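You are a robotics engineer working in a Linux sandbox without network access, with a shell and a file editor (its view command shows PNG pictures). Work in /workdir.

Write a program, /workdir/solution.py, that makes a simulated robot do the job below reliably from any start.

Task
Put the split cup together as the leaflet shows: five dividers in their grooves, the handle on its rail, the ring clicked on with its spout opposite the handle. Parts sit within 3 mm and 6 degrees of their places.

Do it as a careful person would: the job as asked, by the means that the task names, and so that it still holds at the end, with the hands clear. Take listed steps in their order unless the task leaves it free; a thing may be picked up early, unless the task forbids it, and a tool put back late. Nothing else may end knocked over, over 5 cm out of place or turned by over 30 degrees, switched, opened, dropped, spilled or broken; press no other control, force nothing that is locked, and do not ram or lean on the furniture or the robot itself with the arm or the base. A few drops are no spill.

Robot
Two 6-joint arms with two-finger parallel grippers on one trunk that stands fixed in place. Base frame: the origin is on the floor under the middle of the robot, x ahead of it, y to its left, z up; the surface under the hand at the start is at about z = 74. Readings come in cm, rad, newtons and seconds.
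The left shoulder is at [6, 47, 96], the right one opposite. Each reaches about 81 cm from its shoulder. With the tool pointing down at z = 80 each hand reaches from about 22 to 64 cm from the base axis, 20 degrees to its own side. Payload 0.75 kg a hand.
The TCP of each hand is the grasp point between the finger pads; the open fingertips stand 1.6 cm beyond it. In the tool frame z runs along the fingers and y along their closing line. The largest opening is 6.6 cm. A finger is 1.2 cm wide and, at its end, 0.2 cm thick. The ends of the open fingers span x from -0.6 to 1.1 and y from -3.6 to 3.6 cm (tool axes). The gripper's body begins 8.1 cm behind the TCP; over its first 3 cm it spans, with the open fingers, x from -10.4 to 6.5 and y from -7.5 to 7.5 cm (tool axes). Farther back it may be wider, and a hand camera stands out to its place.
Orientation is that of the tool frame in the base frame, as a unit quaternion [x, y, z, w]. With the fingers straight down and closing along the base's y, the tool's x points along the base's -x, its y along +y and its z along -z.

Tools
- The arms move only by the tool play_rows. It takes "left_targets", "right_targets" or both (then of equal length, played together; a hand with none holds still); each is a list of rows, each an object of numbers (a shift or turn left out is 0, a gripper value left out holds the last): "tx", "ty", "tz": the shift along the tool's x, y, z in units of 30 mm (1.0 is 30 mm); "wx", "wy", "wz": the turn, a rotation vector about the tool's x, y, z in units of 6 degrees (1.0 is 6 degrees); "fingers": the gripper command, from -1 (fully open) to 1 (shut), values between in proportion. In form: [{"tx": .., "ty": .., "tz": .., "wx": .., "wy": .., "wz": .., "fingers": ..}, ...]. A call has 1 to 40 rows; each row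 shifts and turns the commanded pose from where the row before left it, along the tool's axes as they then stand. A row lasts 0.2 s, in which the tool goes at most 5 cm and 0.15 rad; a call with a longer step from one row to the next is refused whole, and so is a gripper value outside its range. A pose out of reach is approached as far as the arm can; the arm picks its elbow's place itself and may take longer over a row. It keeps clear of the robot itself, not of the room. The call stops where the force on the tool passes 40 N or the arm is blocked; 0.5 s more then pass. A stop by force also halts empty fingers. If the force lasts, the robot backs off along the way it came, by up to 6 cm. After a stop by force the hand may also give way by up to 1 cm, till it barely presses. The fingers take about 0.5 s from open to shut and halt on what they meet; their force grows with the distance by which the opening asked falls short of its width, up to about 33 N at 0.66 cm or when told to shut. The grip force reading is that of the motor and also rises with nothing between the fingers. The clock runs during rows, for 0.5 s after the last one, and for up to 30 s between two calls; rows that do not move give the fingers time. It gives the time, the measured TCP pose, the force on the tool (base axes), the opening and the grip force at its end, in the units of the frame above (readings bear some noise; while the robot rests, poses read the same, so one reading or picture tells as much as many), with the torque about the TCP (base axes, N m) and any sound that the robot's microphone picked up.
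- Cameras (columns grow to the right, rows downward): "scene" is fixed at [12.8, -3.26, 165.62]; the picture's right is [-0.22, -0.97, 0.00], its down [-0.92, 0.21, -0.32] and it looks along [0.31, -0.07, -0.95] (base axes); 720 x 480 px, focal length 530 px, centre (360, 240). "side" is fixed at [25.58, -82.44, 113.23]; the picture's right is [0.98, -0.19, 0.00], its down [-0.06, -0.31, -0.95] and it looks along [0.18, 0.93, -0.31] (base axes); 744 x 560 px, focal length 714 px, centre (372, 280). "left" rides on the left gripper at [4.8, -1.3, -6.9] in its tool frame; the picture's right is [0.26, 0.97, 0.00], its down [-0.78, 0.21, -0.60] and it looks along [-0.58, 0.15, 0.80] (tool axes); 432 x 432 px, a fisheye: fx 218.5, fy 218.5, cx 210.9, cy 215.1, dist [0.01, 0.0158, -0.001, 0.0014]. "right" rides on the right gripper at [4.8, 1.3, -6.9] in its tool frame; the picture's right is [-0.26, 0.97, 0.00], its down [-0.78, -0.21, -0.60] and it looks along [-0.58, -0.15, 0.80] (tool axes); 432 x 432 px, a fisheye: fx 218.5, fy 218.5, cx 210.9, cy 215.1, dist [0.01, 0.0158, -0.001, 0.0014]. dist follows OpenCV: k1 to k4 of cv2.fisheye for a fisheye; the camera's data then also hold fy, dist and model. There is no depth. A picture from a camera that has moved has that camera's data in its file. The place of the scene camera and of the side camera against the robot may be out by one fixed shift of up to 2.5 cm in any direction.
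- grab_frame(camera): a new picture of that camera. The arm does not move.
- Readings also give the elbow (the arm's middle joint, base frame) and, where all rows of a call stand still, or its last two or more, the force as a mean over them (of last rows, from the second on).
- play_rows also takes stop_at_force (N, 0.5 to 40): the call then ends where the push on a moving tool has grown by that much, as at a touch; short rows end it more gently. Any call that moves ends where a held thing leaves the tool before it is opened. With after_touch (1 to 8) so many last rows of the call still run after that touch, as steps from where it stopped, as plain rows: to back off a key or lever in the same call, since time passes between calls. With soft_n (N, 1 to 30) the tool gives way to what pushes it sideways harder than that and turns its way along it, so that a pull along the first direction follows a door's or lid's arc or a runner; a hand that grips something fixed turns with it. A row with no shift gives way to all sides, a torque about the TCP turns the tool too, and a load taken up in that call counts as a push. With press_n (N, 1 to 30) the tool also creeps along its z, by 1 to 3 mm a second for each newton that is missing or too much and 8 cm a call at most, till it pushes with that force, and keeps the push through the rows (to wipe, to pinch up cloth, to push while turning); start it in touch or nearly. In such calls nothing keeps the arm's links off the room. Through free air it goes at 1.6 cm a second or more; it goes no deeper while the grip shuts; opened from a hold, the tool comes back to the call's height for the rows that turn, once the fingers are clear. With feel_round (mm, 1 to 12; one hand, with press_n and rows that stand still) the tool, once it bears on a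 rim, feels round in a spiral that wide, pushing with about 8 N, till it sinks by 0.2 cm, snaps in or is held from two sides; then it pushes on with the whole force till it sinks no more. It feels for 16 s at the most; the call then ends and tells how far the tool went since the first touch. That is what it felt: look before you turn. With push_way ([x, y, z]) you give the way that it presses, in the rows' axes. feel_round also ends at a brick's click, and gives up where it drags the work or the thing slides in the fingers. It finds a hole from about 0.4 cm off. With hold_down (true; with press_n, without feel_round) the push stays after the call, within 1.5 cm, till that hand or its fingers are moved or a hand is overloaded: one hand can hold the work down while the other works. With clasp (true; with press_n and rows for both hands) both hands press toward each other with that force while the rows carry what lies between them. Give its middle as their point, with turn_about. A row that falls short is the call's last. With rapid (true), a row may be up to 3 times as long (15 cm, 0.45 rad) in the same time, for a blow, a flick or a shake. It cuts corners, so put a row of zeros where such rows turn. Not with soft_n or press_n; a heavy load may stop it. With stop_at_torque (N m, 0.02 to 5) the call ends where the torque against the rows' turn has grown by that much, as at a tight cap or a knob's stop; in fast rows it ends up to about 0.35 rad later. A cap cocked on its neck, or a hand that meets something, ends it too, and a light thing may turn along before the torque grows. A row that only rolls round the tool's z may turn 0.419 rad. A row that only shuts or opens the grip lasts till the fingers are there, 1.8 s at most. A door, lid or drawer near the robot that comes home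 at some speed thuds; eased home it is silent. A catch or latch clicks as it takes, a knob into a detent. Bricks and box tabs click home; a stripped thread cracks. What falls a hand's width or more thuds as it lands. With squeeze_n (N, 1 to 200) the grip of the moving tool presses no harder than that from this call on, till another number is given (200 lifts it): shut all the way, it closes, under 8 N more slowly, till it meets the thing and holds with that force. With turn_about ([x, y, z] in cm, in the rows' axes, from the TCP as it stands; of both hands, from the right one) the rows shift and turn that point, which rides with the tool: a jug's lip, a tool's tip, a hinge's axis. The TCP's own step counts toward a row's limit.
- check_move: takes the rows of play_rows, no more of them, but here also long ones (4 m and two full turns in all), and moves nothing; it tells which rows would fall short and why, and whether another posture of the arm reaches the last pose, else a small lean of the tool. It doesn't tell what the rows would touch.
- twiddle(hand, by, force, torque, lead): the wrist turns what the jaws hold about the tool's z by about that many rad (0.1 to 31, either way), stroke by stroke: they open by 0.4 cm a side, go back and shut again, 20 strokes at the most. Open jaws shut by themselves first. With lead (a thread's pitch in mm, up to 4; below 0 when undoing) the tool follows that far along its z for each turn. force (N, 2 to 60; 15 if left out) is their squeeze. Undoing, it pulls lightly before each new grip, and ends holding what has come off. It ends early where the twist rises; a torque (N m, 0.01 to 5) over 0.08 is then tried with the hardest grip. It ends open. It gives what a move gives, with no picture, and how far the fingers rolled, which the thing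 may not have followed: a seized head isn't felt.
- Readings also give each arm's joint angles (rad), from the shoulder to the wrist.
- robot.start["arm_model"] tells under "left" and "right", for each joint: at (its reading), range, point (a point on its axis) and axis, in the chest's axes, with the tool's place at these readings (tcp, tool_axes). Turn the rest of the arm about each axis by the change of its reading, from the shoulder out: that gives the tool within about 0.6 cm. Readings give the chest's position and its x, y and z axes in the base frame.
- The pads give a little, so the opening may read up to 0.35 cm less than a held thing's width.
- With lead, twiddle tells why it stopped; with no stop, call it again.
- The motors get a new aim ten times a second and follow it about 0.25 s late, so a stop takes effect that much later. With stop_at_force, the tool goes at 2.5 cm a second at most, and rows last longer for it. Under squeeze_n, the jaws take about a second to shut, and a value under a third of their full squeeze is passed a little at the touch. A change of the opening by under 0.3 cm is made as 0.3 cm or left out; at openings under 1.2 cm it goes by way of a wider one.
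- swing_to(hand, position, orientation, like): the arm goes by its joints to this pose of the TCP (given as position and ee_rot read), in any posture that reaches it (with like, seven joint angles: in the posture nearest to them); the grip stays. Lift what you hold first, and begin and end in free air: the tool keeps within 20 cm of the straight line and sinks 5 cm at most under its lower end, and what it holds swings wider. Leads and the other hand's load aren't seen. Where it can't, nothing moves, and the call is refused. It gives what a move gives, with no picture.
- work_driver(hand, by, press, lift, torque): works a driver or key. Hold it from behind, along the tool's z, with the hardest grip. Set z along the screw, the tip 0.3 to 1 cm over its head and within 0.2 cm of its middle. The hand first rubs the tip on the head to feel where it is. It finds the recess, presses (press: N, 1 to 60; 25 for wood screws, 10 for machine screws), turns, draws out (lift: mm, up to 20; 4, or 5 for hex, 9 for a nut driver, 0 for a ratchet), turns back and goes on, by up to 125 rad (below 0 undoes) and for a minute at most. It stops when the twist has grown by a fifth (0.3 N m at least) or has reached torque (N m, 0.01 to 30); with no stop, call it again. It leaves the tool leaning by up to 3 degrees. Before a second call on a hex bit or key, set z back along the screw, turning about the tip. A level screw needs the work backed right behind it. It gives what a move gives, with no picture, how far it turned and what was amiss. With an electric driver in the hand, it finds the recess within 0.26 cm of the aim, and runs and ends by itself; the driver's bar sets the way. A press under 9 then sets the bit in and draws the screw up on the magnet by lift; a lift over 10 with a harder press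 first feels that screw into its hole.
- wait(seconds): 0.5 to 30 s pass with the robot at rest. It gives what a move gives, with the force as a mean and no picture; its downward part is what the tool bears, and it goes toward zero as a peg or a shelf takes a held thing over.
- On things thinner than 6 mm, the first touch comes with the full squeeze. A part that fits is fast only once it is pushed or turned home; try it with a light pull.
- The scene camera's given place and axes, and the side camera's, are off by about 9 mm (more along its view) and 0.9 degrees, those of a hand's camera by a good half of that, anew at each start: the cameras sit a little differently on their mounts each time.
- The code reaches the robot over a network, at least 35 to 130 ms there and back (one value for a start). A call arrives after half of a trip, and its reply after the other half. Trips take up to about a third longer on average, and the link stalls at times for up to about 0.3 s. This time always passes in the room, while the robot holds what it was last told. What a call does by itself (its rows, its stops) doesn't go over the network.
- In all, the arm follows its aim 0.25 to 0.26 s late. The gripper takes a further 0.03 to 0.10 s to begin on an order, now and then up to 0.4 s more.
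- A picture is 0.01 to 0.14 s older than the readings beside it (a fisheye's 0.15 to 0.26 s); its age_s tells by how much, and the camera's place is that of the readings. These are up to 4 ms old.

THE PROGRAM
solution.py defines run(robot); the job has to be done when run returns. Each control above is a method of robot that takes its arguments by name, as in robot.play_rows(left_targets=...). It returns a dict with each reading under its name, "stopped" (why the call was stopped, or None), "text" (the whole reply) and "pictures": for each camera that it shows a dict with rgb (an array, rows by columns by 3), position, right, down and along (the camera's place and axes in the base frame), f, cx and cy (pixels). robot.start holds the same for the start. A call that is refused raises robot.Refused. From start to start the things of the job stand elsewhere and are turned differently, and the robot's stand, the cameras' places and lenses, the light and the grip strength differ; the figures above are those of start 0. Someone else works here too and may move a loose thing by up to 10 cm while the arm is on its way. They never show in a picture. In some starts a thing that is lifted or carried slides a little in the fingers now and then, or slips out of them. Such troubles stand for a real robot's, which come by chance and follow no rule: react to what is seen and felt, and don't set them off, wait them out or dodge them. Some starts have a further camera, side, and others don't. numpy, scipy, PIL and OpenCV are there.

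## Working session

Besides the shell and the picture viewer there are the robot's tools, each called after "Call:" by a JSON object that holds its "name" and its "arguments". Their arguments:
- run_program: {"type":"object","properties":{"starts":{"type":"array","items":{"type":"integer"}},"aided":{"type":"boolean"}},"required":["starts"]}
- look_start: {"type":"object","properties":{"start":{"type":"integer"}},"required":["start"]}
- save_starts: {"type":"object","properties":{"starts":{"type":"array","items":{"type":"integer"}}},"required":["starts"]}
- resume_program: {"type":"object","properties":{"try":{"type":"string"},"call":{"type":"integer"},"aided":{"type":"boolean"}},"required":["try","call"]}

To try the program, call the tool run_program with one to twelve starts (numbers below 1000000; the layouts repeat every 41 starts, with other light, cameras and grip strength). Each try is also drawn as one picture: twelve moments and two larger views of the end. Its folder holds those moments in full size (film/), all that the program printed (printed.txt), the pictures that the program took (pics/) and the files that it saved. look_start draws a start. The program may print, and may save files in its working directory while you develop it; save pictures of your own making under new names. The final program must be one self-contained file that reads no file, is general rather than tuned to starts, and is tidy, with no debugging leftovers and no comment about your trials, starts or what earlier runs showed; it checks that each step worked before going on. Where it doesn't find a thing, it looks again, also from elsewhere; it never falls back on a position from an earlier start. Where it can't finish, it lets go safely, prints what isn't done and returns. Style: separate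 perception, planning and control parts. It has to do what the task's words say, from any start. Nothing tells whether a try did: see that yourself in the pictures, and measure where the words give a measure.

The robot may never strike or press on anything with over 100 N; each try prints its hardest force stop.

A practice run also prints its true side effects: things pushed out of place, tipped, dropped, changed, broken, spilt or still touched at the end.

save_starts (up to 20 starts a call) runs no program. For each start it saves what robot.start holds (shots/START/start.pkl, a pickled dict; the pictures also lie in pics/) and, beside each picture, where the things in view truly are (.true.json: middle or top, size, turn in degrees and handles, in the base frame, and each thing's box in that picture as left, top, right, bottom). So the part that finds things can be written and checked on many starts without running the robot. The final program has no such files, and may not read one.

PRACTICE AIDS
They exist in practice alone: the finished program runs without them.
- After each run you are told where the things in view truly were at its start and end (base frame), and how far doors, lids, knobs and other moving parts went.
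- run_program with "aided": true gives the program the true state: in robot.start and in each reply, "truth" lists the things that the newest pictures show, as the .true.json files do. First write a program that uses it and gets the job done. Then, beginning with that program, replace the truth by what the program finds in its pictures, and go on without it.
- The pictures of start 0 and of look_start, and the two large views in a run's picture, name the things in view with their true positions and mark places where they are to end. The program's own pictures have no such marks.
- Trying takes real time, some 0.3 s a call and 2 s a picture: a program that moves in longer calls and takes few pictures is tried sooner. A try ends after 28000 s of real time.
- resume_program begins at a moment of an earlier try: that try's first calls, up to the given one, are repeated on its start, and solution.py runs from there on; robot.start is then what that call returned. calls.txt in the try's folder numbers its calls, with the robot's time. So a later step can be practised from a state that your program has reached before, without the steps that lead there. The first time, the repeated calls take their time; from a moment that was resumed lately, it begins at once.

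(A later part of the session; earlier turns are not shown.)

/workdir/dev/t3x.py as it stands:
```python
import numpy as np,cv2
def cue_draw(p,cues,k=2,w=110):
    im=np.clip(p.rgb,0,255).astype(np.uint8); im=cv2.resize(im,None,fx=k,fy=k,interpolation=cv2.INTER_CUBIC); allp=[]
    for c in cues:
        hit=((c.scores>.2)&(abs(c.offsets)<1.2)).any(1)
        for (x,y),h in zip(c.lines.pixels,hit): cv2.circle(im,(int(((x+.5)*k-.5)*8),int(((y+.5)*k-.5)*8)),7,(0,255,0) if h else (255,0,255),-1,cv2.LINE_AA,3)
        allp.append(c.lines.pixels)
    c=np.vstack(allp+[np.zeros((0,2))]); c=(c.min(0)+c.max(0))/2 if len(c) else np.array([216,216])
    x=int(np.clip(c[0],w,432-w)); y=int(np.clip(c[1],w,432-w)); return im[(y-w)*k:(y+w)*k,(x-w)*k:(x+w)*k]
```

Call:
{"name": "run_program", "arguments": {"starts": [0,1,2,3,4,5,6,7,8,9], "aided": true}}

```text
start 0: the program ran to its end; ended at 185 s after 106 calls; force stops 0; side effects: none; picture: runs/024_start0/film.png
truly, at the start (base frame, cm): split cup middle [35.2, -11.7, 78.2], turned -19.0 degrees; blue divider middle [38.4, 7.7, 78.5], turned -112.0 degrees; yellow divider middle [46.3, 4.4, 78.5], turned -112.0 degrees; yellow divider middle [30.8, 10.8, 78.5], turned -112.0 degrees; red divider middle [34.5, 9.3, 78.5], turned -112.0 degrees; red divider middle [42.3, 6.1, 78.5], turned -112.0 degrees; cup handle middle [47.2, -7.8, 76.9], turned 14.0 degrees; spout ring middle [42.1, -28.7, 75.3], turned 179.0 degrees; divider rack middle [38.5, 7.7, 75.1], turned -112.0 degrees; split cup leaflet middle [70.7, -7.2, 87.3], turned -70.0 degrees
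truly, at the end (base frame, cm): split cup middle [35.3, -11.6, 78.2], turned -19.0 degrees; blue divider middle [34.6, -11.4, 78.4], turned 161.0 degrees; yellow divider middle [46.1, 4.5, 78.5], turned -112.0 degrees; yellow divider middle [32.6, 0.1, 74.1], turned -86.0 degrees; red divider middle [34.6, 9.5, 78.5], turned -113.0 degrees; red divider middle [42.3, 6.1, 78.5], turned -113.0 degrees; cup handle middle [47.2, -7.8, 76.9], turned 14.0 degrees; spout ring middle [42.1, -28.7, 75.3], turned 179.0 degrees; red painting middle [32.6, 55.0, 74.8], turned -96.0 degrees; purple painting middle [45.6, 55.0, 74.8], turned -82.0 degrees; hub disc middle [50.6, -73.5, 74.7], turned -90.0 degrees; spindle knob middle [57.6, -67.5, 74.9], turned -90.0 degrees
fault div_carry
trouble: the yellow divider slipped out of the fingers
Stopped because a yellow divider has fallen where the fingers can't take it.  Not fitted: yellow divider, yellow divider, red divider, red divider, handle, ring.
calls 106 t 185.3 cpu 15

start 1: the program ran to its end; ended at 537 s after 322 calls; force stops 0; side effects: none; picture: runs/024_start1/film.png
truly, at the start (base frame, cm): split cup middle [45.5, -14.7, 78.2], turned 155.0 degrees; blue divider middle [46.2, 15.6, 78.5], turned -81.0 degrees; yellow divider middle [54.7, 16.9, 78.5], turned -81.0 degrees; yellow divider middle [38.1, 14.3, 78.5], turned -81.0 degrees; red divider middle [42.1, 14.9, 78.5], turned -81.0 degrees; red divider middle [50.4, 16.2, 78.5], turned -81.0 degrees; cup handle middle [29.8, -32.3, 76.9], turned 26.0 degrees; spout ring middle [55.4, -32.6, 75.3], turned 0.0 degrees; divider rack middle [46.3, 15.6, 75.1], turned -81.0 degrees
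truly, at the end (base frame, cm): split cup middle [34.3, -3.4, 78.2], turned -65.0 degrees; blue divider middle [34.0, -2.7, 78.4], turned -65.0 degrees; yellow divider middle [32.5, -3.4, 78.4], turned -65.0 degrees; yellow divider middle [35.6, -2.0, 78.4], turned -65.0 degrees; red divider middle [31.1, -4.2, 78.4], turned -65.0 degrees; red divider middle [37.1, -1.4, 78.4], turned -65.0 degrees; cup handle middle [37.3, -9.8, 78.1], turned -65.0 degrees; spout ring middle [33.7, -1.9, 83.1], turned -66.0 degrees; red painting middle [37.6, 50.0, 74.8], turned -96.0 degrees; purple painting middle [50.6, 50.0, 74.8], turned -82.0 degrees
fault div_enter
trouble: the yellow divider slipped out of the fingers
The split cup is put together.
calls 322 t 537.2 cpu 39

start 2: the program ran to its end; ended at 654 s after 383 calls; force stops 0; side effects: none; picture: runs/024_start2/film.png
truly, at the start (base frame, cm): split cup middle [50.2, 5.1, 78.2], turned 23.0 degrees; blue divider middle [52.4, 20.3, 78.5], turned -92.0 degrees; yellow divider middle [61.0, 20.0, 78.5], turned -92.0 degrees; yellow divider middle [44.2, 20.7, 78.5], turned -92.0 degrees; red divider middle [48.2, 20.5, 78.5], turned -92.0 degrees; red divider middle [56.6, 20.2, 78.5], turned -92.0 degrees; cup handle middle [38.1, -1.6, 76.9], turned 159.0 degrees; spout ring middle [44.6, -15.7, 75.3], turned -67.0 degrees; divider rack middle [52.5, 20.3, 75.1], turned -92.0 degrees; red painting middle [37.6, 60.0, 74.8], turned -96.0 degrees; purple painting middle [50.6, 60.0, 74.8], turned -82.0 degrees
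truly, at the end (base frame, cm): split cup middle [32.5, -11.8, 78.2], turned -76.0 degrees; blue divider middle [32.3, -11.0, 78.4], turned -76.0 degrees; yellow divider middle [34.0, -10.7, 78.4], turned -76.0 degrees; yellow divider middle [30.7, -11.6, 78.4], turned -76.0 degrees; red divider middle [29.1, -11.9, 78.4], turned -75.0 degrees; red divider middle [35.5, -10.3, 78.4], turned -76.0 degrees; cup handle middle [34.2, -18.6, 78.1], turned -76.0 degrees; spout ring middle [32.1, -10.2, 83.1], turned -76.0 degrees; red painting middle [37.6, 60.0, 74.8], turned -96.0 degrees; purple painting middle [50.6, 60.0, 74.8], turned -82.0 degrees; hub disc middle [55.6, -68.5, 74.7], turned -90.0 degrees; spindle knob middle [62.6, -62.5, 74.9], turned -90.0 degrees
fault handle_enter
trouble: the handle slipped out of the fingers
trouble: the handle isn't where it was
trouble: the handle isn't where it was
The split cup is put together.
calls 383 t 653.5 cpu 49

start 3: the program ran to its end; ended at 517 s after 327 calls; force stops 0; side effects: none; picture: runs/024_start3/film.png
truly, at the start (base frame, cm): split cup middle [38.9, 3.4, 78.2], turned 37.0 degrees; blue divider middle [30.5, 24.9, 78.5], turned -63.0 degrees; yellow divider middle [38.2, 28.7, 78.5], turned -63.0 degrees; yellow divider middle [23.2, 21.2, 78.5], turned -63.0 degrees; red divider middle [26.7, 23.0, 78.5], turned -63.0 degrees; red divider middle [34.2, 26.8, 78.5], turned -63.0 degrees; cup handle middle [51.3, 15.4, 76.9], turned 139.0 degrees; spout ring middle [37.6, -14.8, 75.3], turned 163.0 degrees; purple painting middle [40.6, 60.0, 74.8], turned -82.0 degrees; divider rack middle [30.6, 24.9, 75.1], turned -63.0 degrees; red painting middle [27.6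, 60.0, 74.8], turned -96.0 degrees; split cup leaflet middle [67.9, 3.5, 87.3], turned -86.0 degrees
truly, at the end (base frame, cm): split cup middle [37.6, 3.4, 78.2], turned 36.0 degrees; blue divider middle [37.0, 3.0, 78.4], turned -144.0 degrees; yellow divider middle [38.1, 1.7, 78.4], turned -144.0 degrees; yellow divider middle [36.1, 4.5, 78.4], turned -144.0 degrees; red divider middle [35.1, 5.7, 78.4], turned -144.0 degrees; red divider middle [39.0, 0.4, 78.4], turned 36.0 degrees; cup handle middle [43.4, 7.6, 78.1], turned 36.0 degrees; spout ring middle [36.3, 2.5, 83.1], turned 35.0 degrees; red painting middle [27.6, 60.0, 74.8], turned -96.0 degrees; purple painting middle [40.6, 60.0, 74.8], turned -82.0 degrees; hub disc middle [45.6, -68.5, 74.7], turned -90.0 degrees; spindle knob middle [52.6, -62.5, 74.9], turned -90.0 degrees; divider rack middle [30.5, 24.9, 75.1], turned -64.0 degrees
fault blind_scene
The split cup is put together.
calls 327 t 517.3 cpu 38

start 4: the program ran to its end; ended at 586 s after 313 calls; force stops 0; side effects: none; picture: runs/024_start4/film.png
truly, at the start (base frame, cm): split cup middle [39.2, 2.1, 78.2], turned -121.0 degrees; blue divider middle [29.3, 23.5, 78.5], turned -123.0 degrees; yellow divider middle [36.4, 18.7, 78.5], turned -123.0 degrees; yellow divider middle [22.4, 27.9, 78.5], turned -123.0 degrees; red divider middle [25.7, 25.8, 78.5], turned -123.0 degrees; red divider middle [32.8, 21.1, 78.5], turned -123.0 degrees; cup handle middle [26.7, -9.7, 76.9], turned -109.0 degrees; spout ring middle [30.7, -26.6, 75.3], turned 149.0 degrees; divider rack middle [29.3, 23.4, 75.1], turned -123.0 degrees; split cup leaflet middle [62.8, 0.9, 87.3], turned -97.0 degrees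; purple painting middle [40.6, 60.0, 74.8], turned -82.0 degrees; orange squeeze bottle middle [78.1, 37.0, 81.9], turned -90.0 degrees; red painting middle [27.6, 60.0, 74.8], turned -96.0 degrees; teal squeeze bottle middle [76.6, 44.5, 81.9], turned -90.0 degrees
truly, at the end (base frame, cm): split cup middle [26.9, 9.9, 78.2], turned 34.0 degrees; blue divider middle [26.3, 9.5, 78.4], turned 34.0 degrees; yellow divider middle [25.4, 11.0, 78.4], turned 34.0 degrees; yellow divider middle [27.3, 8.2, 78.4], turned 35.0 degrees; red divider middle [25.8, 25.7, 78.5], turned -123.0 degrees; red divider middle [24.4, 12.3, 78.4], turned 34.0 degrees; cup handle middle [26.7, -9.7, 76.9], turned -109.0 degrees; spout ring middle [30.7, -26.6, 75.3], turned 149.0 degrees; red painting middle [27.6, 60.0, 74.8], turned -96.0 degrees; purple painting middle [40.6, 60.0, 74.8], turned -82.0 degrees; hub disc middle [45.6, -68.5, 74.7], turned -90.0 degrees; spindle knob middle [52.6, -62.5, 74.9], turned -90.0 degrees
fault false_neg
trouble: the blue divider isn't on its seat
trouble: the yellow divider isn't on its seat
trouble: the yellow divider isn't on its seat
trouble: the red divider isn't on its seat
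trouble: the cup can't be found
trouble: the red divider isn't where it was
trouble: the red divider can't be brought to the cup
trouble: the red divider can't be brought to the cup
trouble: the red divider can't be brought to the cup
trouble: the red divider can't be brought to the cup
trouble: the red divider can't be brought to the cup
Stopped because the red divider can't be brought to the cup.  Not fitted: red divider, handle, ring.
calls 313 t 585.4 cpu 50

start 5: the program ran to its end; ended at 510 s after 314 calls; force stops 0; side effects: none; picture: runs/024_start5/film.png
truly, at the start (base frame, cm): split cup middle [30.9, -0.3, 78.2], turned -120.0 degrees; blue divider middle [38.6, 26.1, 78.5], turned -102.0 degrees; yellow divider middle [47.1, 24.3, 78.5], turned -102.0 degrees; yellow divider middle [30.6, 27.9, 78.5], turned -102.0 degrees; red divider middle [34.5, 27.0, 78.5], turned -102.0 degrees; red divider middle [42.7, 25.2, 78.5], turned -102.0 degrees; cup handle middle [46.3, 1.8, 76.9], turned -110.0 degrees; spout ring middle [31.1, -21.7, 75.3], turned -14.0 degrees; divider rack middle [38.7, 26.1, 75.1], turned -102.0 degrees; split cup leaflet middle [70.5, 5.2, 87.3], turned -70.0 degrees
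truly, at the end (base frame, cm): split cup middle [29.9, -1.3, 78.2], turned -120.0 degrees; blue divider middle [30.2, -0.8, 78.4], turned -120.0 degrees; yellow divider middle [31.7, -1.6, 78.4], turned -120.0 degrees; yellow divider middle [28.8, 0.1, 78.4], turned -120.0 degrees; red divider middle [27.4, 1.0, 78.4], turned -121.0 degrees; red divider middle [33.1, -2.5, 78.4], turned -120.0 degrees; cup handle middle [26.4, -7.4, 78.1], turned -120.0 degrees; spout ring middle [30.7, 0.1, 83.1], turned -121.0 degrees; red painting middle [32.6, 65.0, 74.8], turned -96.0 degrees; purple painting middle [45.6, 65.0, 74.8], turned -82.0 degrees; hub disc middle [50.6, -63.5, 74.7], turned -90.0 degrees; spindle knob middle [57.6, -57.5, 74.9], turned -90.0 degrees; divider rack middle [38.5, 26.2, 75.1], turned -102.0 degrees
fault ring_carry
trouble: the ring slipped out of the fingers
The split cup is put together.
calls 314 t 510.2 cpu 41

start 6: the program ran to its end; ended at 496 s after 314 calls; force stops 0; side effects: none; picture: runs/024_start6/film.png
truly, at the start (base frame, cm): split cup middle [46.7, -10.8, 78.2], turned 69.0 degrees; blue divider middle [38.7, 12.6, 78.5], turned -72.0 degrees; yellow divider middle [46.9, 15.3, 78.5], turned -72.0 degrees; yellow divider middle [30.9, 10.1, 78.5], turned -72.0 degrees; red divider middle [34.7, 11.3, 78.5], turned -72.0 degrees; red divider middle [42.7, 13.9, 78.5], turned -72.0 degrees; cup handle middle [29.7, -15.2, 76.9], turned 46.0 degrees; spout ring middle [40.2, -33.3, 75.3], turned 145.0 degrees; divider rack middle [38.8, 12.6, 75.1], turned -72.0 degrees; split cup leaflet middle [71.0, -20.9, 87.3], turned -83.0 degrees
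truly, at the end (base frame, cm): split cup middle [28.7, -4.6, 78.2], turned 117.0 degrees; blue divider middle [29.1, -5.2, 78.4], turned -63.0 degrees; yellow divider middle [27.6, -6.0, 78.4], turned -63.0 degrees; yellow divider middle [30.6, -4.4, 78.4], turned -63.0 degrees; red divider middle [32.0, -3.8, 78.4], turned -63.0 degrees; red divider middle [26.2, -6.7, 78.4], turned -63.0 degrees; cup handle middle [28.2, -15.1, 75.1], turned 46.0 degrees; spout ring middle [40.2, -33.3, 75.3], turned 145.0 degrees; red painting middle [32.6, 50.0, 74.8], turned -96.0 degrees; purple painting middle [45.6, 50.0, 74.8], turned -82.0 degrees; hub disc middle [50.6, -78.5, 74.7], turned -90.0 degrees; spindle knob middle [57.6, -72.5, 74.9], turned -90.0 degrees
fault handle_carry
trouble: the handle slipped out of the fingers
trouble: the handle has to be taken another way
trouble: the handle has to be taken another way
trouble: the handle has to be taken another way
trouble: the handle has to be taken another way
trouble: the handle has to be taken another way
Stopped because the handle has to be taken another way.  Not fitted: handle, ring.
calls 314 t 496.3 cpu 38

start 7: the program ran to its end; ended at 334 s after 189 calls; force stops 0; side effects: none; picture: runs/024_start7/film.png
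truly, at the start (base frame, cm): split cup middle [47.7, -5.2, 78.2], turned 154.0 degrees; blue divider middle [43.8, 18.6, 78.5], turned -106.0 degrees; yellow divider middle [52.1, 16.2, 78.5], turned -106.0 degrees; yellow divider middle [36.0, 20.9, 78.5], turned -106.0 degrees; red divider middle [39.8, 19.8, 78.5], turned -106.0 degrees; red divider middle [47.9, 17.4, 78.5], turned -106.0 degrees; cup handle middle [28.7, -18.6, 76.9], turned -177.0 degrees; spout ring middle [41.1, -22.9, 75.3], turned -161.0 degrees; divider rack middle [43.9, 18.6, 75.1], turned -106.0 degrees; split cup leaflet middle [69.7, 1.1, 87.3], turned -99.0 degrees
truly, at the end (base frame, cm): split cup middle [28.5, -3.8, 78.2], turned 111.0 degrees; blue divider middle [28.7, -4.4, 78.4], turned -69.0 degrees; yellow divider middle [28.0, -4.9, 78.4], turned -69.0 degrees; yellow divider middle [35.8, 21.0, 78.5], turned -107.0 degrees; red divider middle [39.7, 19.9, 78.5], turned -107.0 degrees; red divider middle [47.7, 17.5, 78.5], turned -107.0 degrees; cup handle middle [28.7, -18.6, 76.9], turned -177.0 degrees; spout ring middle [41.1, -22.9, 75.3], turned -161.0 degrees; red painting middle [32.6, 55.0, 74.8], turned -96.0 degrees; purple painting middle [45.6, 55.0, 74.8], turned -82.0 degrees; hub disc middle [50.6, -73.5, 74.7], turned -90.0 degrees; spindle knob middle [57.6, -67.5, 74.9], turned -90.0 degrees
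fault div_lift
trouble: the cup has to be taken another way
trouble: the yellow divider isn't on its seat
Stopped because a yellow divider has fallen where the fingers can't take it.  Not fitted: yellow divider, yellow divider, red divider, red divider, handle, ring.
calls 189 t 333.8 cpu 30

start 8: the program ran to its end; ended at 651 s after 387 calls; force stops 0; side effects: none; picture: runs/024_start8/film.png
truly, at the start (base frame, cm): split cup middle [35.5, -0.7, 78.2], turned -170.0 degrees; blue divider middle [41.4, 13.1, 78.5], turned -82.0 degrees; yellow divider middle [49.9, 14.3, 78.5], turned -82.0 degrees; yellow divider middle [33.3, 11.9, 78.5], turned -82.0 degrees; red divider middle [37.3, 12.5, 78.5], turned -82.0 degrees; red divider middle [45.6, 13.7, 78.5], turned -82.0 degrees; cup handle middle [60.2, -27.0, 76.9], turned -88.0 degrees; spout ring middle [48.7, -17.1, 75.3], turned -126.0 degrees; divider rack middle [41.5, 13.1, 75.1], turned -82.0 degrees
truly, at the end (base frame, cm): split cup middle [38.6, 0.1, 78.2], turned -170.0 degrees; blue divider middle [39.2, 0.2, 78.4], turned 10.0 degrees; yellow divider middle [38.9, 1.9, 78.4], turned 10.0 degrees; yellow divider middle [39.5, -1.5, 78.4], turned 10.0 degrees; red divider middle [38.6, 3.5, 78.4], turned 10.0 degrees; red divider middle [39.9, -3.0, 78.4], turned 10.0 degrees; cup handle middle [31.7, -1.0, 78.1], turned -170.0 degrees; spout ring middle [40.2, 0.4, 83.1], turned -169.0 degrees; red painting middle [37.6, 50.0, 74.8], turned -96.0 degrees; purple painting middle [50.6, 50.0, 74.8], turned -82.0 degrees
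fault blind_fixed
The split cup is put together.
calls 387 t 650.8 cpu 48

start 9: the program ran to its end; ended at 646 s after 386 calls; force stops 0; side effects: none; picture: runs/024_start9/film.png
truly, at the start (base frame, cm): split cup middle [42.2, -9.1, 78.2], turned 43.0 degrees; blue divider middle [35.8, 7.2, 78.5], turned -75.0 degrees; yellow divider middle [44.1, 9.4, 78.5], turned -75.0 degrees; yellow divider middle [27.9, 5.0, 78.5], turned -75.0 degrees; red divider middle [31.8, 6.1, 78.5], turned -75.0 degrees; red divider middle [39.9, 8.3, 78.5], turned -75.0 degrees; cup handle middle [28.8, -29.3, 76.9], turned -133.0 degrees; spout ring middle [41.0, -35.6, 75.3], turned -116.0 degrees; divider rack middle [35.9, 7.2, 75.1], turned -75.0 degrees; split cup leaflet middle [67.1, -1.1, 87.3], turned -93.0 degrees; red painting middle [32.6, 45.0, 74.8], turned -96.0 degrees; purple painting middle [45.6, 45.0, 74.8], turned -82.0 degrees
truly, at the end (base frame, cm): split cup middle [31.3, -8.7, 78.2], turned -34.0 degrees; blue divider middle [30.7, -8.3, 78.4], turned 146.0 degrees; yellow divider middle [29.8, -9.7, 78.4], turned -34.0 degrees; yellow divider middle [31.7, -6.9, 78.4], turned 146.0 degrees; red divider middle [32.6, -5.6, 78.4], turned -34.0 degrees; red divider middle [28.9, -11.1, 78.4], turned -34.0 degrees; cup handle middle [37.1, -12.6, 78.1], turned -34.0 degrees; spout ring middle [30.0, -7.8, 83.1], turned -34.0 degrees; red painting middle [32.6, 45.0, 74.8], turned -96.0 degrees; purple painting middle [45.6, 45.0, 74.8], turned -82.0 degrees; hub disc middle [50.6, -83.5, 74.7], turned -90.0 degrees
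fault cup_carry
trouble: the cup slipped out of the fingers
The split cup is put together.
calls 386 t 646.5 cpu 51
```

```bash
cd /workdir/dev; cat lg.sh; ./lg.sh 024_start7 10 190 "TRUTH.*(red|blue|ring|handle|rack|paint)" | cut -c1-170 | tail -120
```

```text
#!/bin/bash
# lg.sh run from to [exclude]
awk -v a=$2 -v b=$3 '{c=substr($1,2)+0; if(c>=a&&c<=b) print}' /workdir/runs/$1/log.txt | grep -v "${4:-zzzz}" | cut -c1-135
c75    TRUTH yellow divider (52.0, 16.2, 78.5, -107.0, 3, 74.6, 82.5)
c75    TRUTH yellow divider (35.9, 21.0, 78.5, -107.0, 4, 74.6, 82.5)
c75    TRUTH red divider (39.7, 19.8, 78.5, -107.0, 0, 74.6, 82.5)
c75    TRUTH red divider (47.7, 17.5, 78.5, -107.0, 0, 74.6, 82.5)
c75    TRUTH divider rack (43.7, 18.7, 75.1, -107.0, 0, 74.0, 76.2)
c75 grip blue divider [sup 0.88 n 81] (2.79 0.01 6.34 yaw -180.0 lean 157.7) #16
c75 locate cup [sup 0.98 n 187] #17
c78    TRUTH blue divider (30.2, -4.3, 88.6, -63.0, 8, 84.0, 93.2)
c78 grip blue divider [sup 0.88 n 81] (2.77 0.02 6.34 yaw -180.0 lean 157.8) #18
c78 locate cup [sup 0.98 n 200] #19
c83    TRUTH blue divider (30.3, -4.0, 87.9, -63.0, 9, 83.3, 92.5)
c83 grip blue divider [sup 0.90 n 83] (2.75 0.03 6.34 yaw -180.0 lean 158.0) #20
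c83 locate cup [sup 0.96 n 201] #21
c83 hover [0.01, 0.04, 0.05]
c86    TRUTH split cup (29.7, -3.2, 78.2, 117.0, 0, 74.0, 82.5)
c86    TRUTH blue divider (30.3, -4.3, 86.0, -62.0, 10, 81.3, 90.6)
c86 grip blue divider [sup 0.91 n 80] (2.75 0.04 6.34 yaw -180.0 lean 158.0) #22
c86 locate cup [sup 0.90 n 186] #23
c86 led -0.22 <-0.21 -0.07 -0.22 | 0.0 0.9 -0.1> [0.25, 0.08, 0.26]
c89    TRUTH split cup (29.8, -3.4, 78.2, 117.0, 0, 74.0, 82.5)
c89    TRUTH blue divider (30.3, -4.6, 86.3, -63.0, 8, 81.7, 90.9)
c89 grip blue divider [sup 0.91 n 81] (2.75 0.04 6.34 yaw -180.0 lean 158.0) #24
c89 locate cup [sup 0.95 n 195] #25
c89 led 0.20 <-0.17 -0.11 0.15 | -0.1 -0.4 0.2> [0.15, 0.12, 0.2]
c92    TRUTH split cup (29.9, -3.7, 78.2, 117.0, 0, 74.0, 82.5)
c92    TRUTH blue divider (30.2, -4.4, 84.7, -63.0, 3, 80.6, 88.9)
c92 grip blue divider [sup 0.76 n 60] (2.78 0.04 6.33 yaw -180.0 lean 157.7) #26
c92 locate cup [sup 0.85 n 171] #27
c92 entered 0.16 <-0.17 -0.02 0.12 | 0.0 0.0 -0.1> [0.16, 0.02, 0.13]
c93 down 0.08
c97    TRUTH split cup (30.0, -4.0, 78.2, 117.0, 0, 74.0, 82.5)
c97    TRUTH blue divider (30.3, -4.6, 78.4, -63.0, 0, 74.5, 82.4)
c97 locate cup [sup 0.90 n 204] #28
c97 seated blue divider [sup 1.00 n 20] <-0.00 -0.01 -0.00 | 0.0 0.0 -0.0>
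c101 rack 0.68 (43.75 19.00 74.00 yaw -105.0 lean 0.0)
c101 locate yellow divider [sup 0.98 n 107] #29
c101 approach yellow divider left 6.50 0.94
c106 locate yellow divider [sup 0.83 n 91] #30
c106 approach yellow divider left 2.60 0.04
c108 shut yellow divider 0.13 -0.11 <0.28 0.06 -0.13 | -0.2 0.4 -0.5>
c109 INJECT slip yellow divider
c116    TRUTH blue divider (30.2, -4.6, 78.4, -63.0, 0, 74.5, 82.4)
c116    TRUTH yellow divider (29.3, -5.0, 87.7, -62.0, 11, 83.0, 92.3)
c116    TRUTH yellow divider (35.8, 21.0, 78.5, -107.0, 4, 74.6, 82.5)
c116    TRUTH red divider (39.7, 19.9, 78.5, -107.0, 0, 74.6, 82.5)
c116 grip yellow divider [sup 0.34 n 30] (3.25 0.18 5.98 yaw 179.7 lean 151.3) #31
c116 locate cup [sup 0.93 n 186] #32
c119    TRUTH split cup (30.0, -4.1, 78.2, 117.0, 0, 74.0, 82.5)
c119    TRUTH yellow divider (29.0, -5.3, 85.9, -63.0, 11, 81.3, 90.6)
c119 grip yellow divider [sup 0.48 n 43] (3.25 0.21 5.96 yaw 179.3 lean 151.9) #33
c119 locate cup [sup 0.89 n 180] #34
c125    TRUTH split cup (29.7, -3.7, 78.2, 116.0, 0, 74.0, 82.5)
c125    TRUTH blue divider (30.0, -4.3, 78.4, -64.0, 0, 74.5, 82.4)
c125    TRUTH yellow divider (29.0, -5.3, 85.2, -63.0, 11, 80.6, 89.9)
c125 grip yellow divider [sup 0.29 n 26] (3.28 0.13 6.00 yaw -179.6 lean 150.3) #35
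c125 locate cup [sup 0.91 n 191] #36
c125 hover [0.35, 0.07, 0.09]
c129    TRUTH split cup (29.5, -3.5, 78.2, 115.0, 0, 74.0, 82.5)
c129    TRUTH blue divider (29.8, -4.1, 78.4, -65.0, 0, 74.5, 82.4)
c129    TRUTH yellow divider (28.8, -4.9, 85.1, -64.0, 11, 80.5, 89.8)
c129 grip yellow divider [sup 0.39 n 35] (3.25 0.20 5.93 yaw 179.8 lean 151.2) #37
c129 locate cup [sup 0.89 n 183] #38
c129 hover [0.11, 0.2, 0.13]
c135    TRUTH split cup (29.4, -3.3, 78.2, 114.0, 0, 74.0, 82.5)
c135    TRUTH blue divider (29.7, -3.9, 78.4, -66.0, 0, 74.5, 82.4)
c135    TRUTH yellow divider (28.7, -5.0, 85.2, -65.0, 10, 80.6, 89.8)
c135 grip yellow divider [sup 0.44 n 41] (3.36 0.24 6.63 yaw 180.0 lean 153.4) #39
c135 locate cup [sup 0.95 n 199] #40
c135 hover [0.5, 0.13, 0.05]
c140    TRUTH split cup (29.2, -3.1, 78.2, 114.0, 0, 74.0, 82.5)
c140    TRUTH blue divider (29.4, -3.7, 78.4, -66.0, 0, 74.5, 82.4)
c140    TRUTH yellow divider (28.4, -4.6, 85.2, -66.0, 9, 80.6, 89.7)
c140 grip yellow divider [sup 0.51 n 48] (3.47 0.20 7.31 yaw -179.7 lean 155.2) #41
c140 locate cup [sup 0.88 n 183] #42
c140 hover [0.39, 0.38, 0.05]
c145    TRUTH split cup (29.0, -3.0, 78.2, 113.0, 0, 74.0, 82.5)
c145    TRUTH blue divider (29.3, -3.6, 78.4, -67.0, 0, 74.5, 82.4)
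c145    TRUTH yellow divider (28.2, -4.5, 85.2, -67.0, 9, 80.7, 89.8)
c145 grip yellow divider [sup 0.21 n 19] (3.29 0.10 6.00 yaw 179.9 lean 150.4) #43
c145 locate cup [sup 0.87 n 183] #44
c145 hover [0.14, 0.02, 0.01]
c148    TRUTH split cup (28.9, -3.1, 78.2, 112.0, 0, 74.0, 82.5)
c148    TRUTH blue divider (29.2, -3.8, 78.4, -68.0, 0, 74.5, 82.4)
c148    TRUTH yellow divider (28.1, -4.5, 83.3, -67.0, 10, 78.7, 87.9)
c148 grip yellow divider [sup 0.07 n 6] (2.90 -0.00 6.26 yaw -180.0 lean 157.6) #45
c148 locate cup [sup 0.84 n 172] #46
c148 led -0.19 <-0.15 0.04 -0.21 | -0.3 0.7 0.3> [0.19, 0.06, 0.24]
c151    TRUTH split cup (28.8, -3.3, 78.2, 112.0, 0, 74.0, 82.5)
c151    TRUTH blue divider (29.0, -4.0, 78.4, -68.0, 0, 74.5, 82.4)
c151    TRUTH yellow divider (28.0, -4.5, 82.0, -68.0, 5, 77.9, 86.1)
c151 grip yellow divider [sup 0.01 n 1] (2.89 -0.00 6.26 yaw 180.0 lean 157.5) #47
c151 locate cup [sup 0.85 n 181] #48
c151 entered 0.15 <-0.16 0.17 0.06 | -0.1 0.2 0.3> [0.16, 0.19, 0.08]
c152 down 0.97
c156    TRUTH split cup (28.5, -3.8, 78.2, 111.0, 0, 74.0, 82.5)
c156    TRUTH blue divider (28.7, -4.4, 78.4, -69.0, 0, 74.5, 82.4)
c156    TRUTH yellow divider (28.0, -4.9, 78.4, -69.0, 5, 74.5, 82.4)
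c156 locate cup [sup 0.79 n 169] #49
c156 seated yellow divider [sup 0.12 n 2] <-0.00 -0.00 -0.00 | 0.0 0.0 -0.0>
c159 locate cup [sup 0.78 n 185] #50
c159 seated yellow divider [sup 0.12 n 3] <0.00 -0.00 -0.00 | 0.0 0.0 -0.0>
c162 locate cup [sup 0.90 n 256] #51
c162 seated yellow divider [sup 0.00 n 0] <0.00 -0.00 0.00 | 0.0 -0.0 -0.0>
c162 TROUBLE the yellow divider isn't on its seat
c164 rack 0.85 (43.00 19.75 74.00 yaw -108.0 lean 0.0)
c164 spot cup [sup 0.98 n 229] (28.19 -3.20 73.78 yaw 112.3 lean 0.1)
c164 spot ring [sup 0.99 n 649] (39.67 -22.11 74.42 yaw -160.7 lean 0.1)
c164 spot handle [sup 0.94 n 215] (28.17 -17.45 73.98 yaw -178.3 lean 0.1)
c168 locate cup [sup 0.85 n 214] #52
c168 seated yellow divider [sup 0.00 n 0] <0.00 0.00 0.00 | -0.0 0.0 -0.0>
c171 locate cup [sup 0.93 n 264] #53
c171 seated yellow divider [sup 0.00 n 0] <0.00 0.00 -0.00 | -0.0 0.0 0.0>
c174 locate cup [sup 0.94 n 265] #54
c174 seated yellow divider [sup 0.00 n 0] <0.00 0.00 0.00 | -0.0 0.0 -0.0>
c177 locate cup [sup 0.85 n 211] #55
c177 seated yellow divider [sup 0.00 n 0] <0.00 0.00 -0.00 | -0.0 -0.0 -0.0>
c180 locate cup [sup 0.89 n 225] #56
c180 seated yellow divider [sup 0.00 n 0] <0.00 0.00 -0.00 | -0.0 -0.0 -0.0>
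c183 locate cup [sup 0.90 n 253] #57
c183 seated yellow divider [sup 0.00 n 0] <0.00 0.00 0.00 | -0.0 0.0 -0.0>
```

```bash
cd /workdir/dev; cat cases.py | head -40; cat sheet.py | head -20; cat ../src/20_perception.py
```

```text
import pickle,glob,sys
from sol import *
from t3x import cue_draw
from sheet import sheet
SH=dict(CUP=CUP,HANDLE=HANDLE,RING=RING,RACK=RACK,LEAFLET=LEAFLET,**DIVIDERS)
shp=lambda k:SH[k] if isinstance(k,str) else make_fingers(k)
def cases(pat,pick=lambda c:True):
    for d in sorted(glob.glob('/workdir/runs/'+pat)):
        try: start,REC,C=pickle.load(open(d+'/rec.pkl','rb'))
        except Exception: continue
        for c in C:
            c['run']=d.split('/')[-1]
            if not pick(c): continue
            (h,data),=REC[c['rec']][1]['pictures'].items()
            p=Picture(data,c['pose'],c['gains'][h]); p.blockers=[(shp(k),P) for k,P in c['blockers']]
            s=shp(c['shape']); parts=[(shp(k),P) for k,P in c['fitted']]
            cues=functools.partial(cup_cues,empty_grooves=c['empty'],parts=parts) if s is CUP else (lambda p,po,r,s=s:outline_cues(p,s,po,r))
            yield c,p,s,cues
import sys,pickle,numpy as np,cv2
def sheet(ims,cols,out,labels=None):
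    h=max(i.shape[0] for i in ims); w=max(i.shape[1] for i in ims)
    rows=(len(ims)+cols-1)//cols
    S=np.zeros((rows*h,cols*w,3),np.uint8)
    for k,i in enumerate(ims):
        i=np.ascontiguousarray(i).copy()
        if labels: cv2.putText(i,str(labels[k]),(4,16),0,0.55,(255,255,0),1,cv2.LINE_AA)
        S[k//cols*h:k//cols*h+i.shape[0],k%cols*w:k%cols*w+i.shape[1]]=i
    cv2.imwrite(out,S[...,::-1])
if __name__=='__main__':
    L=pickle.load(open(sys.argv[1],'rb')); idx=eval(sys.argv[2]); cols=int(sys.argv[3]); k=float(sys.argv[4])
    box=eval(sys.argv[6]) if len(sys.argv)>6 else None
    ims=[]
    for i in idx:
        im=L[i]['pic']['rgb']
        if box: im=im[box[1]:box[3],box[0]:box[2]]
        ims.append(cv2.resize(im,None,fx=k,fy=k,interpolation=cv2.INTER_CUBIC))
    sheet(ims,cols,sys.argv[5],[f"{i} {L[i]['tag']}" for i in idx])
# ======================================================================================
# Perception
# ======================================================================================

WOOD_TINT = np.array([0.22, -0.36])     # log(red / green), log(blue / green) of the table top
BLACK_LEVEL = 12.0
DISC = cv2.getStructuringElement(cv2.MORPH_ELLIPSE, (13, 13))


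def tint_of(rgb):
    logs = np.log(rgb + BLACK_LEVEL)
    return np.stack([logs[..., 0] - logs[..., 1], logs[..., 2] - logs[..., 1]], -1)


class Picture:
    """A camera picture with its lens, its colours balanced so that the table looks standard."""

    def __init__(self, data, pose, gains=(1, 1, 1)):
        self.pose = pose
        self.focal, self.centre = np.array([data["f"], data.get("fy", data["f"])]), np.array([data["cx"], data["cy"]])
        self.fisheye = np.asarray(data["dist"], float) if data.get("model") == "fisheye" else None
        self.rgb = cv2.GaussianBlur(data["rgb"] * np.float32(gains), (0, 0), 0.6)
        self.blockers = []              # (shape, pose in the camera's frame) of what hides things
        self._maps = {}

    def _stretch(self, angle):
        return np.polyval(np.r_[self.fisheye[::-1], 1], angle * angle)

    def project(self, points):
        """Pixels of points given in the camera's frame."""
        if self.fisheye is None:
            return points[..., :2] / np.maximum(points[..., 2:], 1e-3) * self.focal + self.centre
        radius = norm(points[..., :2]) + 1e-9
        angle = np.arctan2(radius, points[..., 2])
        return points[..., :2] * (angle * self._stretch(angle) / radius)[..., None] * self.focal + self.centre

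    def rays(self, pixels):
        flat = (pixels - self.centre) / self.focal
        if self.fisheye is None:
            return unit(np.concatenate([flat, np.ones_like(flat[..., :1])], -1))
        angle = radius = norm(flat) + 1e-9
        for _ in range(8):
            angle = radius / self._stretch(angle)
        return np.concatenate([flat * (np.sin(angle) / radius)[..., None], np.cos(angle)[..., None]], -1)

    def on_level(self, pixels, height):
        """Where the pixels' rays meet a level plane, in the base frame."""
        rays, origin = self.rays(pixels) @ self.pose[:3, :3].T, self.pose[:3, 3]
        return origin + rays * ((height - origin[2]) / np.minimum(rays[..., 2:], -0.05))

    def inside(self, pixels, margin=4):
        size = np.array(self.rgb.shape[1::-1])
        within = ((pixels > margin) & (pixels < size - 1 - margin)).all(-1)
        if self.fisheye is not None:
            within &= norm((pixels - self.centre) / self.focal) < 1.07
        return within

    def nearest_blocker(self, rays):
        depths = [shape.depth(pose, rays) for shape, pose in self.blockers]
        return np.min(depths + [np.full(rays.shape[:-1], np.inf)], axis=0)

    def pixel_grid(self, step):
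        height, width = self.rgb.shape[:2]
        return np.stack(np.meshgrid(np.arange(0, width, step), np.arange(0, height, step)), -1).astype(float)

    def table_gains(self):
        """Channel gains that give the table top its standard colour."""
        pixels = self.pixel_grid(3)
        spots, rgb = self.on_level(pixels, TABLE), self.rgb[::3, ::3]
        chosen = self.inside(pixels) & (np.abs(spots[..., 0] - 42) < 16) & (np.abs(spots[..., 1]) < 45)
        chosen &= (rgb[..., 0] > 0.4 * np.percentile(rgb[..., 0], 85)) & (tint_of(rgb)[..., 1] < -0.15)
        if chosen.sum() < 200:
            return np.ones(3)
        green = 150.0
        standard = (green + BLACK_LEVEL) * np.exp([WOOD_TINT[0], 0, WOOD_TINT[1]]) - BLACK_LEVEL
        return standard / np.median(rgb[chosen], axis=0)

    def likeness(self, colour):
        """For each pixel, from 0 to 1, how much it looks like this colour."""
        if not self._maps:
            red, blue = np.moveaxis(tint_of(self.rgb), -1, 0)
            light, pale = self.rgb.max(-1), self.rgb.min(-1)
            lit = soft_step(light, 32, 8)
            self._maps = {
                "teal": soft_step(red, -0.12, -0.15) * soft_step(blue, 0.33, -0.1) * lit,
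                "blue": soft_step(blue, 0.0, 0.25) * lit,
                "red": soft_step(red, 0.6, 0.15) * lit,
                "yellow": soft_step(blue, -0.7, -0.4) * soft_step(red, 0.6, -0.1) * lit,
                "white": soft_step(blue, -0.24, 0.06) * soft_step(blue, 0.25, -0.06)
                * soft_step(np.abs(red), 0.25, -0.06) * soft_step(light, 70, 15),
                "wood": soft_step(np.abs(blue - WOOD_TINT[1] + 0.1), 0.27, -0.04)
                * soft_step(np.abs(red - WOOD_TINT[0]), 0.16, -0.04) * soft_step(light, 75, 10),
                "black": soft_step(light, 70, -20),
                "pale": pale,
                "vivid": light - pale,
                "rim": soft_step(np.log(pale + 20) - np.log(cv2.morphologyEx(pale, cv2.MORPH_OPEN, DISC) + 20), 0.2, 0.1)
                * soft_step(blue, -0.3, 0.08),
            }
            self._maps["not teal"] = 1 - self._maps["teal"]
            self._maps["not wood"] = (1 - self._maps["wood"]) * soft_step(light, 70, 15)
        return self._maps[colour]


def sample(image, pixels):
    """The image at fractional pixels, which come as a 2-D array of points."""
    pixels = pixels.astype(np.float32)
    return cv2.remap(image, pixels[..., 0], pixels[..., 1], cv2.INTER_CUBIC, borderMode=cv2.BORDER_REPLICATE)


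@dataclass
class Traces:
    """Points on lines of a shape, as the picture would show them."""
    points: np.ndarray
    pixels: np.ndarray
    normals: np.ndarray

    def __getitem__(self, chosen):
        return Traces(self.points[chosen], self.pixels[chosen], self.normals[chosen])

    def __len__(self):
        return len(self.points)

    def across(self, offsets):
        """Pixels at these distances across each line."""
        return self.pixels[:, None] + np.atleast_2d(offsets)[..., None] * self.normals[:, None]


def trace(picture, shape, pose, points, tangents, margin=3.0):
    """The points of a shape that nothing hides; its pose is given in the camera's frame."""
    spots = apply(pose, points)
    pixels = picture.project(spots)
    along = picture.project(apply(pose, points + 0.01 * tangents)) - pixels
    lines = Traces(points, pixels, unit(along[:, ::-1]) * [1, -1])
    end_on = norm(along) < 0.0012 * picture.focal[0] / norm(spots)
    lines = lines[picture.inside(pixels) & ~end_on & (shape.depth(pose, unit(spots)) > norm(spots) - 0.08)]
    free = picture.nearest_blocker(picture.rays(lines.across([-margin, 0, margin]))).min(1)
    return lines[free > norm(apply(pose, lines.points)) - 0.1]


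def outline(picture, shape, pose, stride=1):
    """The visible outline of a shape, with normals that point out of it."""
    lines = trace(picture, shape, pose, shape.points[::stride], shape.tangents[::stride])
    covered = np.isfinite(shape.depth(pose, picture.rays(lines.across([-2.5, -0.3, 0.3, 2.5]))))
    ahead, behind = ~covered[:, 2:].any(1), ~covered[:, :2].any(1)
    lines.normals[behind] *= -1
    return lines[ahead != behind]


@dataclass
class Cues:
    """For each traced point, places across its line where the picture shows such a line."""
    lines: Traces
    offsets: np.ndarray
    scores: np.ndarray
    noise: float = 1.0


SCAN_STEP = 0.5


def scan_offsets(reach):
    return np.arange(-reach - SCAN_STEP, reach + 1.5 * SCAN_STEP, SCAN_STEP)


def peaks(lines, offsets, response, score, noise=1.0):
    """The local maxima of a response across each line, to a fraction of a pixel."""
    before, here, after = response[:, :-2], response[:, 1:-1], response[:, 2:]
    is_peak = (here > before) & (here >= after)
    fraction = 0.5 * (before - after) / np.minimum(before - 2 * here + after, -1e-9)
    return Cues(lines, offsets[1:-1] + SCAN_STEP * fraction.clip(-1, 1), is_peak * score[:, 1:-1], noise)


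def outline_cues(picture, shape, pose, reach):
    """Places where the shape's colour ends."""
    lines = outline(picture, shape, pose)
    if not len(lines):
        return []
    offsets, likeness = scan_offsets(reach), picture.likeness(shape.colour)
    change = norm(sample(picture.rgb, lines.across(offsets + 0.6)) - sample(picture.rgb, lines.across(offsets - 0.6)))
    ending = sample(likeness, lines.across(offsets - 1.4)) - sample(likeness, lines.across(offsets + 1.8))
    return [peaks(lines, offsets, change, soft_step(ending, 0.25, 0.15) * change / (change + 8))]


def rim_cues(picture, pose, reach):
    """Places where the cup's bright rim ends, on its outside and on its inside."""
    offsets, pale, found = scan_offsets(reach), picture.likeness("pale"), []
    for radius, outward in ((CUP_RADIUS, 1.01), (CUP_BORE, 0.99)):
        lines = trace(picture, CUP, pose, *circle(radius, CUP_HEIGHT, 0.3))
        if len(lines):
            away = picture.project(apply(pose, lines.points * [outward, outward, 1])) - lines.pixels
            lines.normals *= np.sign((away * lines.normals).sum(1))[:, None]
            drop = sample(pale, lines.across(offsets - 0.6)) - sample(pale, lines.across(offsets + 0.6))
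            on_rim = sample(picture.likeness("rim"), lines.across(offsets - 1.2))
            found.append(peaks(lines, offsets, drop, on_rim * drop.clip(0) / (np.abs(drop) + 10)))
    return found


def groove_points(grooves):
    return np.array([(end * RIB_END[colour], side * GROOVE_OFFSET[colour], z)
                     for colour, side in grooves for end in BOTH for z in np.arange(3.0, 7.5, 0.4)]).reshape(-1, 3)


def faces_camera(points, pose):
    """Which groove points the camera sees from the front; only there does a groove show as a dark line."""
    toward = inverse(pose)[:3, 3] - points
    ahead = -toward[:, 0] * np.sign(points[:, 0])
    return ahead > np.maximum(1.3 * np.abs(toward[:, 1]), 0.2 * toward[:, 2])


def groove_depth(picture, middles, ribs):
    """How clearly the picture shows a dark line between two light ribs that have dark gaps beside them."""
    def shade(steps):
        return np.mean([np.log(sample(picture.likeness("pale"), middles + step * ribs) + 20) for step in steps], axis=0)

    return shade(BOTH) - np.maximum(shade([0]), shade([-2.6, 2.6]))


def groove_cues(picture, pose, reach, grooves):
    points = groove_points(grooves)
    points = points[faces_camera(points, pose)]
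    lines = trace(picture, CUP, pose, points, np.tile(Z, (len(points), 1)))
    if not len(lines):
        return []
    offsets = scan_offsets(reach)
    rib = ((picture.project(apply(pose, lines.points + 0.27 * Y)) - lines.pixels) * lines.normals).sum(1)
    depth = groove_depth(picture, lines.across(offsets), (rib[:, None] * lines.normals)[:, None])
    return [peaks(lines, offsets, depth, depth.clip(0) / (np.abs(depth) + 0.05), noise=1.5)]


def top_cues(picture, shape, pose, reach):
    """Places where a divider's top edge shows as a vivid line; its faces only mirror what is round them."""
    along = np.arange(0.15, RIB_END[shape.colour], 0.3)
    points = np.array([(end * x, 0, DIVIDER_HEIGHT) for x in along for end in BOTH])
    lines = trace(picture, shape, pose, points, np.tile(X, (len(points), 1)))
    if not len(lines):
        return []
    offsets, vivid = scan_offsets(reach), picture.likeness("vivid")
    half = np.abs(((picture.project(apply(pose, lines.points + DIVIDER_THICKNESS / 2 * Y)) - lines.pixels) * lines.normals).sum(1))
    before, here, after = (sample(vivid, lines.across(offsets + side * (half[:, None] + 1.5))) for side in (-1, 0, 1))
    ridge = here - (before + after) / 2
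    coloured = sample(picture.likeness(shape.colour), lines.across(offsets))
    return [peaks(lines, offsets, ridge, soft_step(coloured, 0.35, 0.15) * ridge.clip(0) / (np.abs(ridge) + 5))]


def part_cues(picture, shape, pose, reach):
    """Lines of a part that sits in the cup."""
    return (top_cues if shape in DIVIDERS.values() else outline_cues)(picture, shape, pose, reach)


def cup_cues(picture, pose, reach, empty_grooves, parts):
    """The cup's rim, its empty grooves and the parts that it holds."""
    others = picture.blockers
    placed = [(shape, pose @ seat) for shape, seat in parts]
    picture.blockers = others + placed
    found = rim_cues(picture, pose, reach) + groove_cues(picture, pose, reach, empty_grooves)
    for index, (shape, seat) in enumerate(parts):
        picture.blockers = others + [(CUP, pose)] + placed[:index] + placed[index + 1:]
        for cues in part_cues(picture, shape, pose @ seat, reach):
            cues.lines.points, cues.noise = apply(seat, cues.lines.points), 1.5
            found.append(cues)
    picture.blockers = others
    return found


CUP_WALL = Shape("white", CUP.solids[:1])
CUP_YAWS = np.arange(360) * DEG


def cup_yaw_votes(picture, pose, empty_grooves, parts):
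    """The evidence for each further turn of a cup whose rim is known."""
    turns = np.array([pose @ turn(Z, yaw) for yaw in CUP_YAWS])

    def seen(points):
        spots = np.asarray(points) @ turns[:, :3, :3].transpose(0, 2, 1) + turns[:, None, :3, 3]
        pixels, rays = picture.project(spots), unit(spots)
        free = np.minimum(CUP_WALL.depth(pose, rays), picture.nearest_blocker(rays)) > norm(spots) - 0.1
        return pixels, free & picture.inside(pixels)

    votes = np.zeros(len(CUP_YAWS))
    if empty_grooves:
        points = groove_points(empty_grooves)
        pixels, visible = seen(points)
        visible &= np.array([faces_camera(points, turned) for turned in turns])
        depth = groove_depth(picture, pixels, seen(points + 0.27 * Y)[0] - pixels)
        votes += (np.tanh(depth / 0.1) * visible).sum(1) / 20
    for shape, seat in parts:
        if shape is not RING:
            top = apply(seat, shape.filling([shape.high[2] - 0.1], 0.5))
            pixels, visible = seen(top)
            votes += 2 * ((sample(picture.likeness(shape.colour), pixels) - 0.3) * visible).mean(1)
    rail = [(x, y, 1.2) for x in (6.05, 6.25) for y in np.arange(-1, 1.1, 0.25)]
    rail += [(5.8, y, z) for y in np.arange(-0.6, 0.7, 0.2) for z in (4.0, 5.5, 7.0)]
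    pixels, visible = seen(rail)
    unlike_wood = sample(picture.likeness("not wood"), pixels) * visible
    beside = np.maximum(np.roll(unlike_wood, 25, 0), np.roll(unlike_wood, -25, 0))
    visible &= np.roll(visible, 25, 0) & np.roll(visible, -25, 0)
    return votes + 3 * ((unlike_wood - beside - 0.1) * visible).mean(1)


def lead_of(votes):
    """How far the best turn is ahead of all turns that aren't near it."""
    ranked = np.roll(votes, -votes.argmax())
    return ranked[0] - ranked[8:-7].max()


def candidates(picture, marks, centre, radius, yaws, count=1, allowed=None):
    """Upright poses on the table, best first, at which a thing's marks fall on their colours.

    marks: pairs of a colour and points, at a few heights, in the thing's frame.
    allowed: tells for points of the table whether the thing may stand there.
    """
    cell = 0.25
    pad = int(max(norm(points[:, :2]).max() for _, points in marks) / cell) + 2
    size = 2 * int(radius / cell) + 1
    steps = cell * (np.arange(size + 2 * pad) - size // 2 - pad)
    ground = np.stack(np.meshgrid(steps + centre[0], steps + centre[1], [TABLE], indexing="ij"), -1)[:, :, 0]
    layers = {}
    for colour, height in {(colour, z) for colour, points in marks for z in points[:, 2]}:
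        pixels = picture.project(apply(inverse(picture.pose), ground + height * Z))
        shown = np.maximum(picture.likeness(colour), 0.3 * picture.likeness("black"))
        layer = np.where(picture.inside(pixels), sample(shown, pixels), np.float32(0.25))
        layers[colour, height] = cv2.GaussianBlur(layer + cv2.dilate(layer, np.ones((3, 3))), (0, 0), 0.8) / 2
    scores = np.zeros((len(yaws), size, size), np.float32)
    for score, yaw in zip(scores, yaws):
        for colour, points in marks:
            for (i, j), height in zip(np.rint(apply(turn(Z, yaw), points)[:, :2] / cell).astype(int) + pad, points[:, 2]):
                score += layers[colour, height][i:i + size, j:j + size]
    scores /= sum(len(points) for _, points in marks)
    if allowed:
        scores *= allowed(ground[pad:-pad, pad:-pad])
    found = []
    for _ in range(count):
        k, i, j = np.unravel_index(scores.argmax(), scores.shape)
        found.append((float(scores[k, i, j]), upright(*ground[i + pad, j + pad], yaws[k])))
        scores[np.abs(wrap(yaws - yaws[k])) < 35 * DEG, max(i - 10, 0):i + 11, max(j - 10, 0):j + 11] = 0
    return found


CUP_MARKS = [("rim", circle((CUP_RADIUS + CUP_BORE) / 2, CUP_HEIGHT, 0.4)[0])]
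HANDLE_MARKS = [("teal", HANDLE.filling([0.3, 2.0, 3.7, 5.5], 0.48)), ("not teal", circle(4.6, 3.0, 1.0)[0])]
RING_MARKS = [("teal", RING.filling([1.02, 1.5], 0.55))]
LEAFLET_MARKS = [
    ("not wood", np.array([(x, -9.65 + 0.53 * z, z) for z in (0.8, 4, 8, 12) for x in np.linspace(-20.2, 20.2, 12)])),
    ("wood", np.array([(x, -10.6, 0) for x in np.linspace(-20, 20, 24)]
                      + [(22.2 * side, y, 0) for side in BOTH for y in np.arange(-10, -6, 0.5)]))]


def rack_marks(slots):
    return [(colour, DIVIDERS[colour].filling([4.0, 6.0, 7.6], 1.0) + (0, RACK_PITCH * slot, RACK_FLOOR))
            for colour, slot in slots]


def table_outline(picture):
    """The convex patch of the table that the picture shows."""
    wood = cv2.morphologyEx((picture.likeness("wood") > 0.5).astype(np.uint8), cv2.MORPH_OPEN, np.ones((7, 7)))
    patches = cv2.findContours(wood, cv2.RETR_EXTERNAL, cv2.CHAIN_APPROX_SIMPLE)[0]
    spots = picture.on_level(max(patches, key=cv2.contourArea)[:, 0].astype(float), TABLE)
    return Convex(np.vstack([spots - 100 * Z, spots + 100 * Z]))


@dataclass
class Fit:
    """A shape's pose in the camera's frame, and how well the picture bears it out."""
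    pose: np.ndarray
    information: np.ndarray     # inverse covariance of a twist about the pivot, from the picture alone
    support: float              # share of the expected lines that were found
    count: int                  # number of points found

    def merit(self):
        return self.support * self.count / (self.count + 10)

    def is_sound(self):
        return self.support > 0.55 and self.count >= 25


def fit(picture, shape, guess, slack, reach=8.0, cues=None, prior=None):
    """Moves a shape from a guess till its lines lie on the picture's.

    slack: the standard deviations of the prior pose (the guess, unless given), as a twist about the pivot.
    """
    pivot, pose = shift(*shape.pivot), guess
    prior = guess if prior is None else prior
    stiffness = np.diag(np.asarray(slack, float) ** -2.0)
    result = Fit(guess, np.zeros((6, 6)), 0.0, 0)
    for stage_reach in [r for r in (reach, reach / 2) if r > 3] + [3.0, 2.0]:
        found = cues(picture, pose, stage_reach) if cues else outline_cues(picture, shape, pose, stage_reach)
        if not found:
            return result
        points, pixels, normals = (np.vstack([getattr(c.lines, key) for c in found])
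                                   for key in ("points", "pixels", "normals"))
        offsets, scores = np.vstack([c.offsets for c in found]), np.vstack([c.scores for c in found])
        noise = np.concatenate([np.full(len(c.lines), c.noise) for c in found])
        rows = np.arange(len(points))

        def across(trial):
            return ((picture.project(apply(trial, points)) - pixels) * normals).sum(1)

        for spread in np.geomspace(stage_reach * 0.7, max(0.6, stage_reach / 6), 6):
            now = across(pose)
            rating = scores * np.exp(-0.25 * ((offsets - now[:, None]) / spread) ** 2)
            best = rating.argmax(1)
            error = offsets[rows, best] - now
            weight = scores[rows, best] / (1 + (error / spread) ** 2) ** 2 / noise ** 2
            slope = np.stack([across(pose @ pivot @ from_twist(1e-4 * axis) @ inverse(pivot)) - now
                              for axis in np.eye(6)], 1) / 1e-4
            information = slope.T @ (slope * weight[:, None]) / (2 * spread) ** 2
            pull = slope.T @ (weight * error) / (2 * spread) ** 2
            strain = to_twist(inverse(prior @ pivot) @ pose @ pivot)
            step = np.linalg.solve(information + stiffness, pull - stiffness @ strain)
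            pose = pose @ pivot @ from_twist(step) @ inverse(pivot)
        hits = (scores[rows, best] > 0.2) & (np.abs(error) < 1.2)
        result = Fit(pose, information, float(np.average(hits, weights=noise ** -2)), int(hits.sum()))
    return result
```

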